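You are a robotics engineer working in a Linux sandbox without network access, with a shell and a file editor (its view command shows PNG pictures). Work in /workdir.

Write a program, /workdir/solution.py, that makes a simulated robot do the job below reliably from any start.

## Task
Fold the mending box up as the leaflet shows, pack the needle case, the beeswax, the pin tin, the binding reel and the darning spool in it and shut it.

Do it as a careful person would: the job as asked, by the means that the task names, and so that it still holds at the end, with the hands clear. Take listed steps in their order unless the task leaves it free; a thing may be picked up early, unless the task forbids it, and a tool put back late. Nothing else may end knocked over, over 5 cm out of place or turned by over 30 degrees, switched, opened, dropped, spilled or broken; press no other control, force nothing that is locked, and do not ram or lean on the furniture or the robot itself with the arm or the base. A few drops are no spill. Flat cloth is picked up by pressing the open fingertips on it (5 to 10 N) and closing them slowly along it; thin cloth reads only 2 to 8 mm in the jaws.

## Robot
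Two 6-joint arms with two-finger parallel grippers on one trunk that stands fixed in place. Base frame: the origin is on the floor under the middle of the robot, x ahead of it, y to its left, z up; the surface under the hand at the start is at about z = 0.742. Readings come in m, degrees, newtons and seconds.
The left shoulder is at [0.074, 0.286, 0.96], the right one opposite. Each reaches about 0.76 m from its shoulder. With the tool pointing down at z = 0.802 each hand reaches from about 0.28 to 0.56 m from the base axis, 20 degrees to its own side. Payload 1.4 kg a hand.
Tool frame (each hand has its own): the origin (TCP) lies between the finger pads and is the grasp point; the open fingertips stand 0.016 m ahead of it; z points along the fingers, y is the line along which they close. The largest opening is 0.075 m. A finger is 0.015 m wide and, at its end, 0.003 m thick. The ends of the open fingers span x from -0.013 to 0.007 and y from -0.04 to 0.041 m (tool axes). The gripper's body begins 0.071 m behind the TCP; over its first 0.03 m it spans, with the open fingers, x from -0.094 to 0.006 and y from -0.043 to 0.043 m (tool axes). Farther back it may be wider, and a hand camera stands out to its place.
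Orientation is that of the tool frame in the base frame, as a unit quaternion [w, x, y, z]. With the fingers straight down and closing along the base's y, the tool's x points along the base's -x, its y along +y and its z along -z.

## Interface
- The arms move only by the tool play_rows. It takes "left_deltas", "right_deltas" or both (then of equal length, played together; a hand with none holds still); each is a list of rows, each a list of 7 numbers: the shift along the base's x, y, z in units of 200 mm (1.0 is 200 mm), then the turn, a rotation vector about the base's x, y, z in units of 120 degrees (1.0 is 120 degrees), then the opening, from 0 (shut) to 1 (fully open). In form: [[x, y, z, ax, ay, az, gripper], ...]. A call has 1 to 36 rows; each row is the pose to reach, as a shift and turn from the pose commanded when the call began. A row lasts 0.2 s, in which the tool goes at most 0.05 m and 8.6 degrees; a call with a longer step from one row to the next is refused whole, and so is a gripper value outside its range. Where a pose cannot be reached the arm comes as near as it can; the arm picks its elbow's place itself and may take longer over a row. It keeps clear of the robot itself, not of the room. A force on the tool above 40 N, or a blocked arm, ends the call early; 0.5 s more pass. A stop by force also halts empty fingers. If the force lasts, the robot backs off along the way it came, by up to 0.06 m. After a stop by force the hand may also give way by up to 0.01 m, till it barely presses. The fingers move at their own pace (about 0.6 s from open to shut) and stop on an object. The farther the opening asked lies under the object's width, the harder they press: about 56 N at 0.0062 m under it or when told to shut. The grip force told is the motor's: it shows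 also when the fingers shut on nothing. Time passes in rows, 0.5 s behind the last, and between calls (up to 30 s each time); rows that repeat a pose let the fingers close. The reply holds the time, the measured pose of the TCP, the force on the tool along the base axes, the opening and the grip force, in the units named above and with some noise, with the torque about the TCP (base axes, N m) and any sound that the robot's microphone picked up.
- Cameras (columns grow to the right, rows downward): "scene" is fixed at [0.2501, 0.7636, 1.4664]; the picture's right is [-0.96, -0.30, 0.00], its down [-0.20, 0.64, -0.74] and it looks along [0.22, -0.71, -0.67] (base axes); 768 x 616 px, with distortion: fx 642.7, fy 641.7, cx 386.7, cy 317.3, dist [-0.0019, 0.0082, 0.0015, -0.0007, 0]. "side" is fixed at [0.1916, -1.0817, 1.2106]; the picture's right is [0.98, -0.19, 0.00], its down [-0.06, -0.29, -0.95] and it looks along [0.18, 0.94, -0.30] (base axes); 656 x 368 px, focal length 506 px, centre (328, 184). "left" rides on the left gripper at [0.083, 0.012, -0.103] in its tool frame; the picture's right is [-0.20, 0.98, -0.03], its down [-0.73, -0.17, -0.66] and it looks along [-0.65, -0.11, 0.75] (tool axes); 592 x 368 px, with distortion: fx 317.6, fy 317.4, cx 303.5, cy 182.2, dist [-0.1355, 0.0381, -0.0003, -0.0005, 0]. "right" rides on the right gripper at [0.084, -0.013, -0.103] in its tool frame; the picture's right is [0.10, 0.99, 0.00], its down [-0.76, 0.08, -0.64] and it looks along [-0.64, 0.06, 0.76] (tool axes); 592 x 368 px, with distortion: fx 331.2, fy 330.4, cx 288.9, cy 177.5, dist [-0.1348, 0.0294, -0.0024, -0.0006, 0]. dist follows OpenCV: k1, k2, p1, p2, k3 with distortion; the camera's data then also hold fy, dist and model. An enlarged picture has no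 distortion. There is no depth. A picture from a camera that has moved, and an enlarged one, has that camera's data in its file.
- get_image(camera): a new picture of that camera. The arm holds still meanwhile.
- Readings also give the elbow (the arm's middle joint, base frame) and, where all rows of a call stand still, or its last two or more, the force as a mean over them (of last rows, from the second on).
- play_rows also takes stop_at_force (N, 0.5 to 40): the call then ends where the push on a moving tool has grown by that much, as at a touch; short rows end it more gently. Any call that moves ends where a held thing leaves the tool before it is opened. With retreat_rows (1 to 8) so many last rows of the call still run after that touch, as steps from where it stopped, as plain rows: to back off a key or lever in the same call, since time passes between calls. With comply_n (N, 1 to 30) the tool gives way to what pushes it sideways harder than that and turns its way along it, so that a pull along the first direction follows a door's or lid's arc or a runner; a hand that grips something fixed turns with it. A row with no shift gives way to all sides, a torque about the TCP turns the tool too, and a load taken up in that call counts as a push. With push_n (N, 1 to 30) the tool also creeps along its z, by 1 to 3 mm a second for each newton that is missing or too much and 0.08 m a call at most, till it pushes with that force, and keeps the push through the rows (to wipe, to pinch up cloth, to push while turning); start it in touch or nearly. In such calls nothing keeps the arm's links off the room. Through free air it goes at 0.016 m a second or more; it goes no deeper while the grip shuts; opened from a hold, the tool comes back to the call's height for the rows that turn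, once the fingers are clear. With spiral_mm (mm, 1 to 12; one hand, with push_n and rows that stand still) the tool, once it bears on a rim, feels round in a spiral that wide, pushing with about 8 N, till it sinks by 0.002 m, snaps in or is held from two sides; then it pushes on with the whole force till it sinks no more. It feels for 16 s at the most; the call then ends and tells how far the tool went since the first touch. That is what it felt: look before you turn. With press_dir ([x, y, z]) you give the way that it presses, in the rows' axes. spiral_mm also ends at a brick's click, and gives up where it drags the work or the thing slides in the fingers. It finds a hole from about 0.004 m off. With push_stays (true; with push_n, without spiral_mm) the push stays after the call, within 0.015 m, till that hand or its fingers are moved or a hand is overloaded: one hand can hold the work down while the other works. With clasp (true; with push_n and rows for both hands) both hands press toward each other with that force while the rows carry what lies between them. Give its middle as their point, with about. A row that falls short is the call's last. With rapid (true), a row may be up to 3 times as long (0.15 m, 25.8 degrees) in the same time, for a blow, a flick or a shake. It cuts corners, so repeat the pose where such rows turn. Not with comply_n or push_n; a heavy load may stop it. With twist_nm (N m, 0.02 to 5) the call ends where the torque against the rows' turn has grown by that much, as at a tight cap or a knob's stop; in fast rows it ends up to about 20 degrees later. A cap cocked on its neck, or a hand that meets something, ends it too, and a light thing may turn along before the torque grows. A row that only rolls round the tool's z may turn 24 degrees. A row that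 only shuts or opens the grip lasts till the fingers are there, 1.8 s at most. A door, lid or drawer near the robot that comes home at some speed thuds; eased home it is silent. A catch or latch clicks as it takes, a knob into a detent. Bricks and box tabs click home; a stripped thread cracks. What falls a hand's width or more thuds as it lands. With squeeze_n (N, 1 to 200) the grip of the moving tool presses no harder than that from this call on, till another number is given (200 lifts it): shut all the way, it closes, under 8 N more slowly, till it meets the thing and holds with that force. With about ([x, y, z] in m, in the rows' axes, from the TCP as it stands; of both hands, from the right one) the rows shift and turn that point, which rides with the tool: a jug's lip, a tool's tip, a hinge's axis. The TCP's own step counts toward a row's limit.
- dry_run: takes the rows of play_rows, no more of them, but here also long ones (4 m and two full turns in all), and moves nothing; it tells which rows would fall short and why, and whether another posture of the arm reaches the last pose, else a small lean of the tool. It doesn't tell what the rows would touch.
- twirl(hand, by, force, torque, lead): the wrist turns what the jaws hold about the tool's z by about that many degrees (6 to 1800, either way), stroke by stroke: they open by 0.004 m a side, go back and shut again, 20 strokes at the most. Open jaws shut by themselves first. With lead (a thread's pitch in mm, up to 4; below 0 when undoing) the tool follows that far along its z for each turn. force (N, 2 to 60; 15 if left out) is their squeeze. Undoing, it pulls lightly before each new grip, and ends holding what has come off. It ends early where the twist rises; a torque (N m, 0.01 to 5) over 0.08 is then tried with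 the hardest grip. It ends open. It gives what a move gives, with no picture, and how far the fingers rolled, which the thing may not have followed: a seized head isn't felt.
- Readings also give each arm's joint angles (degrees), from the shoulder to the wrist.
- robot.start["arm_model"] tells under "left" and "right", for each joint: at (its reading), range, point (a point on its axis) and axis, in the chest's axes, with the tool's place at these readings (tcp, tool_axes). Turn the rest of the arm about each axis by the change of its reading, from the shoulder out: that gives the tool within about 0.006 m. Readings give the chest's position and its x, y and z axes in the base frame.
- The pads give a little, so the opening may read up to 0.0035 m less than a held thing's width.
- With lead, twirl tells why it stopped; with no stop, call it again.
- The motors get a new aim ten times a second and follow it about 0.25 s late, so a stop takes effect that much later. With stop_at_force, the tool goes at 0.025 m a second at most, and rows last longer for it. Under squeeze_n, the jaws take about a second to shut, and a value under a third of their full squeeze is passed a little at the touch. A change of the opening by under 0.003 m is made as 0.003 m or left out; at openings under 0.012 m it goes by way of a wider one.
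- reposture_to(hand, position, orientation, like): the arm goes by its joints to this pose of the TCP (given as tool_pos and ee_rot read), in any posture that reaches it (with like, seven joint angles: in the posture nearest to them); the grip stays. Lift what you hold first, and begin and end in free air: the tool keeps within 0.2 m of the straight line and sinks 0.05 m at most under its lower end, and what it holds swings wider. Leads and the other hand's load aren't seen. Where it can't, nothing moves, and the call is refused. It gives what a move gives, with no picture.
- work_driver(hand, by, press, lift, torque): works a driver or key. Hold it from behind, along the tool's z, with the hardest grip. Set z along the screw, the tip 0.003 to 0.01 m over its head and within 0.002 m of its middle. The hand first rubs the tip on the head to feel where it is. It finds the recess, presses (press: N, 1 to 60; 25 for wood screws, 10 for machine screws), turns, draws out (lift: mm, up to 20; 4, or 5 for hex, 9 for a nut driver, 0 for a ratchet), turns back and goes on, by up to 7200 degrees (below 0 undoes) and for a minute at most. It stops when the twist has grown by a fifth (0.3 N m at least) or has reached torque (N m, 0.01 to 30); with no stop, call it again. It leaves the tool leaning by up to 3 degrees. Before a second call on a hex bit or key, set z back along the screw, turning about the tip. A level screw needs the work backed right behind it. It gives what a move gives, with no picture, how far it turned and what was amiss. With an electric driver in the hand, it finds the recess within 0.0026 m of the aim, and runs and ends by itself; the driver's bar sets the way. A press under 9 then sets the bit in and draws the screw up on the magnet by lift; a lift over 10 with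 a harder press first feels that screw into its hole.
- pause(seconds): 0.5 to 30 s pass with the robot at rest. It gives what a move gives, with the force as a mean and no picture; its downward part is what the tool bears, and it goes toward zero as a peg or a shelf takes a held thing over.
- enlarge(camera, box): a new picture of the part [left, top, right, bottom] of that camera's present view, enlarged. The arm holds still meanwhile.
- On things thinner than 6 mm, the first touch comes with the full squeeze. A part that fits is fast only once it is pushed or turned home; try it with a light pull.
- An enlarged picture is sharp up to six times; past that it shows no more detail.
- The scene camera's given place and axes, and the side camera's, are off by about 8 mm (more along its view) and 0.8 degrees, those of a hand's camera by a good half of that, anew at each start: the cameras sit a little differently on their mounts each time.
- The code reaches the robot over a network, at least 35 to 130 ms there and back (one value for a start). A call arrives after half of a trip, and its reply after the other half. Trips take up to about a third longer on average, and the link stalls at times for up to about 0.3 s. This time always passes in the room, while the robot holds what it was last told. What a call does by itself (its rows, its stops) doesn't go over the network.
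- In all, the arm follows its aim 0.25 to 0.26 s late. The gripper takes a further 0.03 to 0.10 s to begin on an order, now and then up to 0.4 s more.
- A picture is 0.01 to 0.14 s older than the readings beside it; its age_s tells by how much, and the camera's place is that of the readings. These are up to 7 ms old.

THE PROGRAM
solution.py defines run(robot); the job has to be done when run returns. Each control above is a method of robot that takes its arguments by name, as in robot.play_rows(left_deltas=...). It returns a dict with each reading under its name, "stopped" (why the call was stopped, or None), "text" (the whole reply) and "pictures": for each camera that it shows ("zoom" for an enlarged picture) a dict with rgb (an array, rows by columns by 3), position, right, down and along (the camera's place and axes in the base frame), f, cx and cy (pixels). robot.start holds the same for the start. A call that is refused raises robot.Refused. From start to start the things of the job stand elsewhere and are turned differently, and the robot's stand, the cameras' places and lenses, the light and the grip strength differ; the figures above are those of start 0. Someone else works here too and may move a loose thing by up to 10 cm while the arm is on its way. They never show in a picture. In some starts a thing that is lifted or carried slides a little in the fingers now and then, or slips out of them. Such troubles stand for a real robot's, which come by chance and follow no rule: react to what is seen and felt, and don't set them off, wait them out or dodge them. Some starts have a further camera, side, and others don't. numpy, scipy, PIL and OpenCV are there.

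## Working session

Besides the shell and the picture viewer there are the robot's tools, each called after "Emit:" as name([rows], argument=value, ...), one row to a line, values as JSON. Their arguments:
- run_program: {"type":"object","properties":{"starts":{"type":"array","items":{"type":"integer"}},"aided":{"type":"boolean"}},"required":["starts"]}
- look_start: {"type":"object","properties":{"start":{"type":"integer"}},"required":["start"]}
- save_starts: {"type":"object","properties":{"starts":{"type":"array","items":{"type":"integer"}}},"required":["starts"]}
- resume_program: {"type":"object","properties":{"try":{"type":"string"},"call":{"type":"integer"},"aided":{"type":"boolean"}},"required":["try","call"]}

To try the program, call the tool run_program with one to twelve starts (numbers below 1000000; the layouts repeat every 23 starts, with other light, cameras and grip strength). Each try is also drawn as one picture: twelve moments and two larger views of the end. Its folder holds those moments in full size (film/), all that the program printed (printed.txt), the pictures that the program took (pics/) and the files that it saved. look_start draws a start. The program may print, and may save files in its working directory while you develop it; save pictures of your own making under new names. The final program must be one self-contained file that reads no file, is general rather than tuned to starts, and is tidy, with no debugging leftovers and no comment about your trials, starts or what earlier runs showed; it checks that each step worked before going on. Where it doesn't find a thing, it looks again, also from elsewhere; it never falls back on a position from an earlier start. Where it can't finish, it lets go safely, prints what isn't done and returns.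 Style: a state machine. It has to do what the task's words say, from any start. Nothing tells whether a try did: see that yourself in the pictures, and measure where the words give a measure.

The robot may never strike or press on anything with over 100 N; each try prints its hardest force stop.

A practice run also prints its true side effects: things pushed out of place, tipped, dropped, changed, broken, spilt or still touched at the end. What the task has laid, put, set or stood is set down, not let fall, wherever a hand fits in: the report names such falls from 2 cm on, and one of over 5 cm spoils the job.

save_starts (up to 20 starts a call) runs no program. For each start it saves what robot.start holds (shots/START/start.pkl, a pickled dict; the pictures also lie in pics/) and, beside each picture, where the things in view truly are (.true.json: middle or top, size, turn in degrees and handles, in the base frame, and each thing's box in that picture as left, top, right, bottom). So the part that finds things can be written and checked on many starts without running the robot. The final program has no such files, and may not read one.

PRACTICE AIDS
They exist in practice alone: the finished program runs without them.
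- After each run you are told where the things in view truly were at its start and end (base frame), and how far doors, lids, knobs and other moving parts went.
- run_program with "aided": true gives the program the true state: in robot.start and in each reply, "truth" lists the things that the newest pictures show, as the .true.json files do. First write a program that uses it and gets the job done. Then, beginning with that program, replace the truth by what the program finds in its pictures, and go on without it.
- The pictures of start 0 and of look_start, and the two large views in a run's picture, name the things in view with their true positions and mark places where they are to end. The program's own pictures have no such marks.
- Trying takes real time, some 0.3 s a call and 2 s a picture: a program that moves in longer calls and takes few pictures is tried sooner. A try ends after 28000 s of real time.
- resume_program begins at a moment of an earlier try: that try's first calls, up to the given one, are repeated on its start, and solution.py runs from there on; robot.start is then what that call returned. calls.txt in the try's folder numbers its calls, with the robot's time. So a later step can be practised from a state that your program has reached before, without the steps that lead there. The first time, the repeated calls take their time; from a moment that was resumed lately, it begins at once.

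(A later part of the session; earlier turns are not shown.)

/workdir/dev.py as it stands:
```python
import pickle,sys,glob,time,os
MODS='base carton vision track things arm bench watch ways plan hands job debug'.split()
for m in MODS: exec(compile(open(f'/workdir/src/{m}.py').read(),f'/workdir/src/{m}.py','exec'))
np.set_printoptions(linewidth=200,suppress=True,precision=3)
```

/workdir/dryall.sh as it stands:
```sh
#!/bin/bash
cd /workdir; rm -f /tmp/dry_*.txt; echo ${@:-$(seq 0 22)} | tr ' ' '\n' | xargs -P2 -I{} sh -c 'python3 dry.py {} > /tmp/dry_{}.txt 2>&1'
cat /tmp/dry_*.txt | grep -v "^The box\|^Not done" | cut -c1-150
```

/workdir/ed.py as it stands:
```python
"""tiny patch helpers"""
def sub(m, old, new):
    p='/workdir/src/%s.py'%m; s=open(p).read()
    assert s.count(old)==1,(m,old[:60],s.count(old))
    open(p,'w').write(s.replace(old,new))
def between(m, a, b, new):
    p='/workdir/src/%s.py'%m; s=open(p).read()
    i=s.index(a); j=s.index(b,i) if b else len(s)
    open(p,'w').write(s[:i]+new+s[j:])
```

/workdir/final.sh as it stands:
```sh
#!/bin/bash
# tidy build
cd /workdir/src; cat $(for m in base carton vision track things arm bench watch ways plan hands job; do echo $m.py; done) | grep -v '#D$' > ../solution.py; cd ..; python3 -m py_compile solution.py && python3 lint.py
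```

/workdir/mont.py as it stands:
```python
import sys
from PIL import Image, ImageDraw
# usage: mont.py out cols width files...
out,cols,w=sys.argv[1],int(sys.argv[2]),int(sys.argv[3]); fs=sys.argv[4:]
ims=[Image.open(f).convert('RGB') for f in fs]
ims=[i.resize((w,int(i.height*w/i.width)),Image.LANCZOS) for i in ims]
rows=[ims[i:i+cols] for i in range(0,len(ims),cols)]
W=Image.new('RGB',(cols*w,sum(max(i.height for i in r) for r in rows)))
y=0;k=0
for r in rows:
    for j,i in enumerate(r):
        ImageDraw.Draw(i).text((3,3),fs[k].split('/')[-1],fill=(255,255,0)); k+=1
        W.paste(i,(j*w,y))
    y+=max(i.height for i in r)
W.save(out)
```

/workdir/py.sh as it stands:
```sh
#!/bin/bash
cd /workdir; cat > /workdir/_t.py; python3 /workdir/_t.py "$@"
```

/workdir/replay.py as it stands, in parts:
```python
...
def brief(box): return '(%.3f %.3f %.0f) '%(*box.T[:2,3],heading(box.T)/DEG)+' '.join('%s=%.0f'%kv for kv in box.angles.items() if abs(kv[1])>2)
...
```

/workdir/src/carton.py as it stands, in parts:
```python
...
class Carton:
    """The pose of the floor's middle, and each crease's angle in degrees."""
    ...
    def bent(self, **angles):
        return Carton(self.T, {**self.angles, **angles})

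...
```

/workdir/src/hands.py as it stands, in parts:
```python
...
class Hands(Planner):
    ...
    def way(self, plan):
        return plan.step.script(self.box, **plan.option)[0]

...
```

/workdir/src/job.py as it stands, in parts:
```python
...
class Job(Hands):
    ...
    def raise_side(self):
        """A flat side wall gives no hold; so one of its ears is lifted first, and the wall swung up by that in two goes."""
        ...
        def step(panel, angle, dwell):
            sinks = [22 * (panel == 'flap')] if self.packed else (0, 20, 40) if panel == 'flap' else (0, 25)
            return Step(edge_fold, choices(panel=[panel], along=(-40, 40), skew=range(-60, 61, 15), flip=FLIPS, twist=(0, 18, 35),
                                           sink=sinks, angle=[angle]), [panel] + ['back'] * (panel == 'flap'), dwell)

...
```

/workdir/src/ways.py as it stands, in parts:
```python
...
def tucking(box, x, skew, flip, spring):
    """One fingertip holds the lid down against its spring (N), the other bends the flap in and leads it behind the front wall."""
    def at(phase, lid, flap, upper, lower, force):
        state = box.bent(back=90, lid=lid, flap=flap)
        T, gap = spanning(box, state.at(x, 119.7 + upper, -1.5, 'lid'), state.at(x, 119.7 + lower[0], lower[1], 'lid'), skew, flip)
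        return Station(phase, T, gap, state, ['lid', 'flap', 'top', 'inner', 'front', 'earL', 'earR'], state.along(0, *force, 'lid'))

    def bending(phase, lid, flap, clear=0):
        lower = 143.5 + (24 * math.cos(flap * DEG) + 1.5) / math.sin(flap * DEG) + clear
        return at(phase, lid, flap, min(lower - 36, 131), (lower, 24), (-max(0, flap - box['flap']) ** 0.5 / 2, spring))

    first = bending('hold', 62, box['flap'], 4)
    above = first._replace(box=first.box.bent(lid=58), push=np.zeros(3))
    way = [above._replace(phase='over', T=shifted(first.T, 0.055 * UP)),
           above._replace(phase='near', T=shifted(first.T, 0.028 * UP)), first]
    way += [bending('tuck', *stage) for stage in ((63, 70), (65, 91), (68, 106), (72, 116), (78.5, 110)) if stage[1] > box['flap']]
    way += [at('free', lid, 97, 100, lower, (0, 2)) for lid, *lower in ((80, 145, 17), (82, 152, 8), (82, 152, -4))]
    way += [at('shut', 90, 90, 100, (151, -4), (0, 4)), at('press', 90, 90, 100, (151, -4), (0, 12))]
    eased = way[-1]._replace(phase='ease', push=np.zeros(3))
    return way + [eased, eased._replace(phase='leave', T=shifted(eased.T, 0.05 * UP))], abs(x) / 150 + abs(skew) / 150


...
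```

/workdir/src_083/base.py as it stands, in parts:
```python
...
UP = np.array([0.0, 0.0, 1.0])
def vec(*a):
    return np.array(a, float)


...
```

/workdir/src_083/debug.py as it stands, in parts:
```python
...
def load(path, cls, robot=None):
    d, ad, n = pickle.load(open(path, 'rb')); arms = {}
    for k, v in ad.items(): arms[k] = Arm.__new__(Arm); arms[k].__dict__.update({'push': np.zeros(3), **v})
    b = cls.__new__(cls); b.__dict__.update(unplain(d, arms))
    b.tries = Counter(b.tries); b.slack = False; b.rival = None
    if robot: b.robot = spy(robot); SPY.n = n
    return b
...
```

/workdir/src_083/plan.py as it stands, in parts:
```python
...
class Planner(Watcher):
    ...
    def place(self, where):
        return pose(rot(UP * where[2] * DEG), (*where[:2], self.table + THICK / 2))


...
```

```bash
cd /workdir && python3 - <<'EOF'
from ed import *
sub('ways', "0.05 * UP))], abs(x) / 150 + abs(skew) / 150", "0.05 * UP))], abs(x) / 150 + (skew / 60) ** 2")
EOF
export OMP_NUM_THREADS=1; ls runs/080_start332/ck*; ./py.sh <<'EOF'
from replay import *
import dev
os.chdir('/tmp'); dev.log=lambda *a: print('   ',*a)
for x,y,a in ((.346,.193,-65),(.34,.2,-65),(.35,.19,-60)):
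    b=load('/workdir/runs/080_start332/ck_raise_side.pkl',Job)
    b.box=Carton(b.place(vec(x,y,a)),dict(sideL=31,rearL=30,sideR=86,earR=5)); b.worked=('sideL','rearL')
    def perform(p,b=b):
        print('perform',p.step.script.__name__,p.arm.side,round(p.merit,2))
        b.box=b.way(p)[-1].box if p.step.script in (carrying,towing,dragging) else b.box.bent(sideL=86); print(brief(b.box))
    b.perform=perform
    try: b.raise_side()
    except Stuck as e: print('STUCK',e)
EOF
(./dryall.sh > /tmp/dryall.txt 2>&1 &)
```

```text
runs/080_start332/ck_raise_side.pkl
    place [  0.3    0.24 -80.  ] 0.6480384757729336 3.4641016151377544 0.041898813049458875
perform carrying left 1.0
(0.300 0.240 -80) sideL=31 sideR=86 earR=5 rearL=30
perform side_fold left 0.88
(0.300 0.240 -80) sideL=86 sideR=86 earR=5 rearL=30
    place [  0.3    0.24 -80.  ] 0.6480384757729336 3.4641016151377544 0.04189881304945885
perform carrying left 1.0
(0.300 0.240 -80) sideL=31 sideR=86 earR=5 rearL=30
perform side_fold left 0.88
(0.300 0.240 -80) sideL=86 sideR=86 earR=5 rearL=30
    place [  0.3    0.24 -82.5 ] 0.6268252723373372 4.878315177510849 0.0438255361739147
perform carrying left 1.0
(0.300 0.240 -82) sideL=31 sideR=86 earR=5 rearL=30
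perform side_fold left 0.88
(0.300 0.240 -82) sideL=86 sideR=86 earR=5 rearL=30
```

```bash
cd /workdir && python3 mont.py /tmp/m.png 4 450 runs/077_start*/film/11_*.png
```

```text
(no output)
```

View /tmp/m.png

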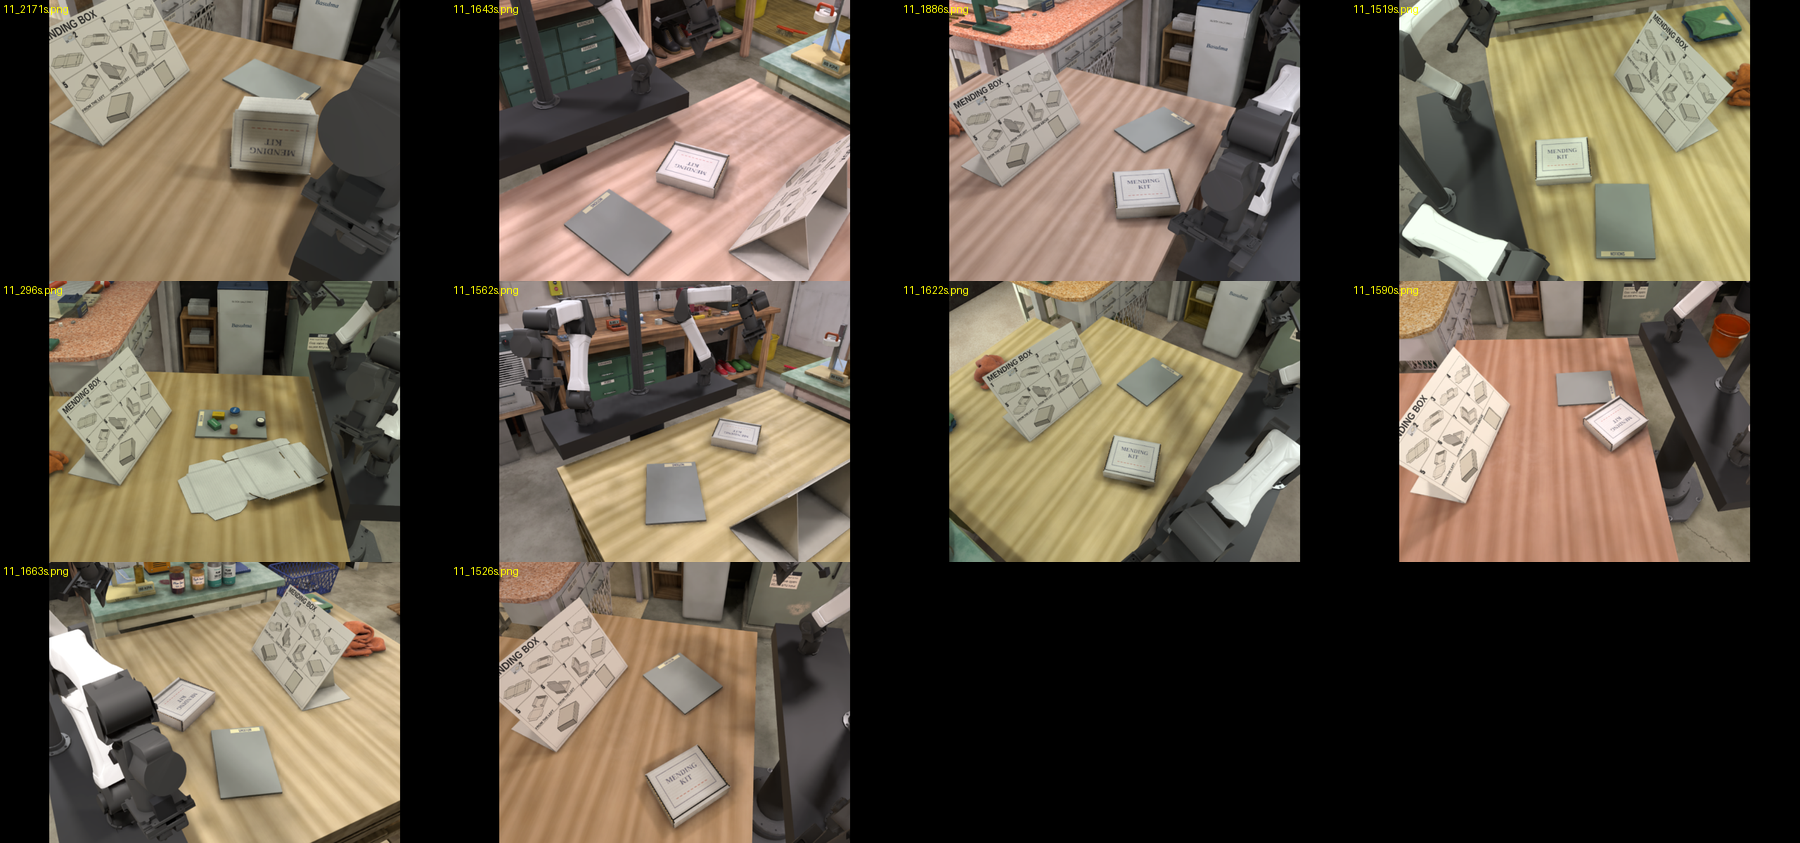

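```bash
cd /workdir; while pgrep -f dryall.sh >/dev/null; do sleep 10; done; cat /tmp/dryall.txt
```

```text
Still running in the background as job /tmp/bash_jobs.1000/0e2c2d2feab3 (pid 25541).
```

```bash
kill -- -$(cat /tmp/bash_jobs.1000/0e2c2d2feab3/pid); for i in $(seq 56); do [ -s /tmp/dryall.txt ] && break; sleep 10; done; cat /tmp/dryall.txt; ls /tmp/dry_*.txt | wc -l
```

```text
23
```

```bash
for i in $(seq 50); do [ -s /tmp/dryall.txt ] && break; sleep 5; done; cat /tmp/dryall.txt; grep -L "folded, packed" /tmp/dry_*.txt; grep -h "== tucking" /tmp/dry/*/log.txt | awk '{print $5,$7,$NF}' | sort | tr '\n' ';'; cd /workdir; ./final.sh
```

```text
# 0 cpu 79 sim 1002 moves 9 min merit [0.32, 0.51, 0.51]
# 1 cpu 116 sim 1044 moves 14 min merit [0.01, 0.3, 0.39]
# 10 cpu 110 sim 1017 moves 13 min merit [0.34, 0.53, 0.54]
# 11 cpu 107 sim 1058 moves 12 min merit [0.33, 0.44, 0.58]
# 12 cpu 106 sim 1048 moves 11 min merit [0.44, 0.61, 0.65]
# 13 cpu 98 sim 973 moves 10 min merit [0.45, 0.51, 0.52]
# 14 cpu 101 sim 969 moves 9 min merit [0.01, 0.47, 0.47]
# 15 cpu 108 sim 1005 moves 12 min merit [0.33, 0.38, 0.49]
# 16 cpu 125 sim 983 moves 11 min merit [0.34, 0.48, 0.58]
# 17 cpu 76 sim 951 moves 8 min merit [0.6, 0.61, 0.61]
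# 18 cpu 77 sim 956 moves 8 min merit [0.44, 0.61, 0.61]
# 19 cpu 115 sim 1017 moves 10 min merit [0.34, 0.34, 0.45]
# 2 cpu 90 sim 999 moves 11 min merit [0.31, 0.33, 0.33]
# 20 cpu 78 sim 973 moves 10 min merit [0.31, 0.47, 0.61]
# 21 cpu 151 sim 1045 moves 16 min merit [0.22, 0.29, 0.3]
# 22 cpu 117 sim 1056 moves 12 min merit [0.41, 0.6, 0.61]
# 3 cpu 106 sim 966 moves 12 min merit [0.41, 0.48, 0.51]
# 4 cpu 147 sim 1084 moves 14 min merit [0.3, 0.54, 0.61]
# 5 cpu 89 sim 994 moves 11 min merit [0.55, 0.61, 0.65]
# 6 cpu 70 sim 961 moves 7 min merit [0.33, 0.52, 0.53]
# 7 cpu 121 sim 988 moves 12 min merit [0.35, 0.51, 0.57]
# 8 cpu 89 sim 974 moves 9 min merit [0.33, 0.34, 0.58]
# 9 cpu 97 sim 1002 moves 12 min merit [0.31, 0.6, 0.61]
left skew=-15 0.77;left skew=-15 0.94;left skew=-15 0.94;left skew=-15 0.94;left skew=-15 0.94;left skew=-15 0.94;left skew=-15 0.94;left skew=-15 0.94;left skew=-15 0.94;left skew=-15 0.94;left skew=0 1.0;left skew=0 1.0;left skew=0 1.0;left skew=0 1.0;left skew=0 1.0;left skew=0 1.0;left skew=0 1.0;left skew=0 1.0;left skew=0 1.0;left skew=0 1.0;left skew=0 1.0;left skew=0 1.0;left skew=0 1.0;right skew=-15 0.78;2511 lines; longest 140 ; >140: 0
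WORD start  1538 start = P[(P @ (R[:, 2] + ahead / 3)).argmax()]
WORD start  1539 P = P[(start - P) @ inward < depth] - start
WORD start  1540 return pose(R, edge + depth * inward - start - (P @ ahead).max() * ahead)
WORD start  1929 node = start = np.unravel_index(np.linalg.norm((PLACES - here) / (0.02, 0.02, 7.5), axis=3).argmin()
WORD start  1947 route = [places[node]] if best > -0.8 and node == start and math.dist(places[node], here) > 4 * MM e
```

```bash
cd /workdir && cp -r src src_090 && cp solution.py solution_090.py; grep -c "#D\|pickle\|open(" solution.py; pgrep -fa "dry.py" | head -3
```

```text
0
```

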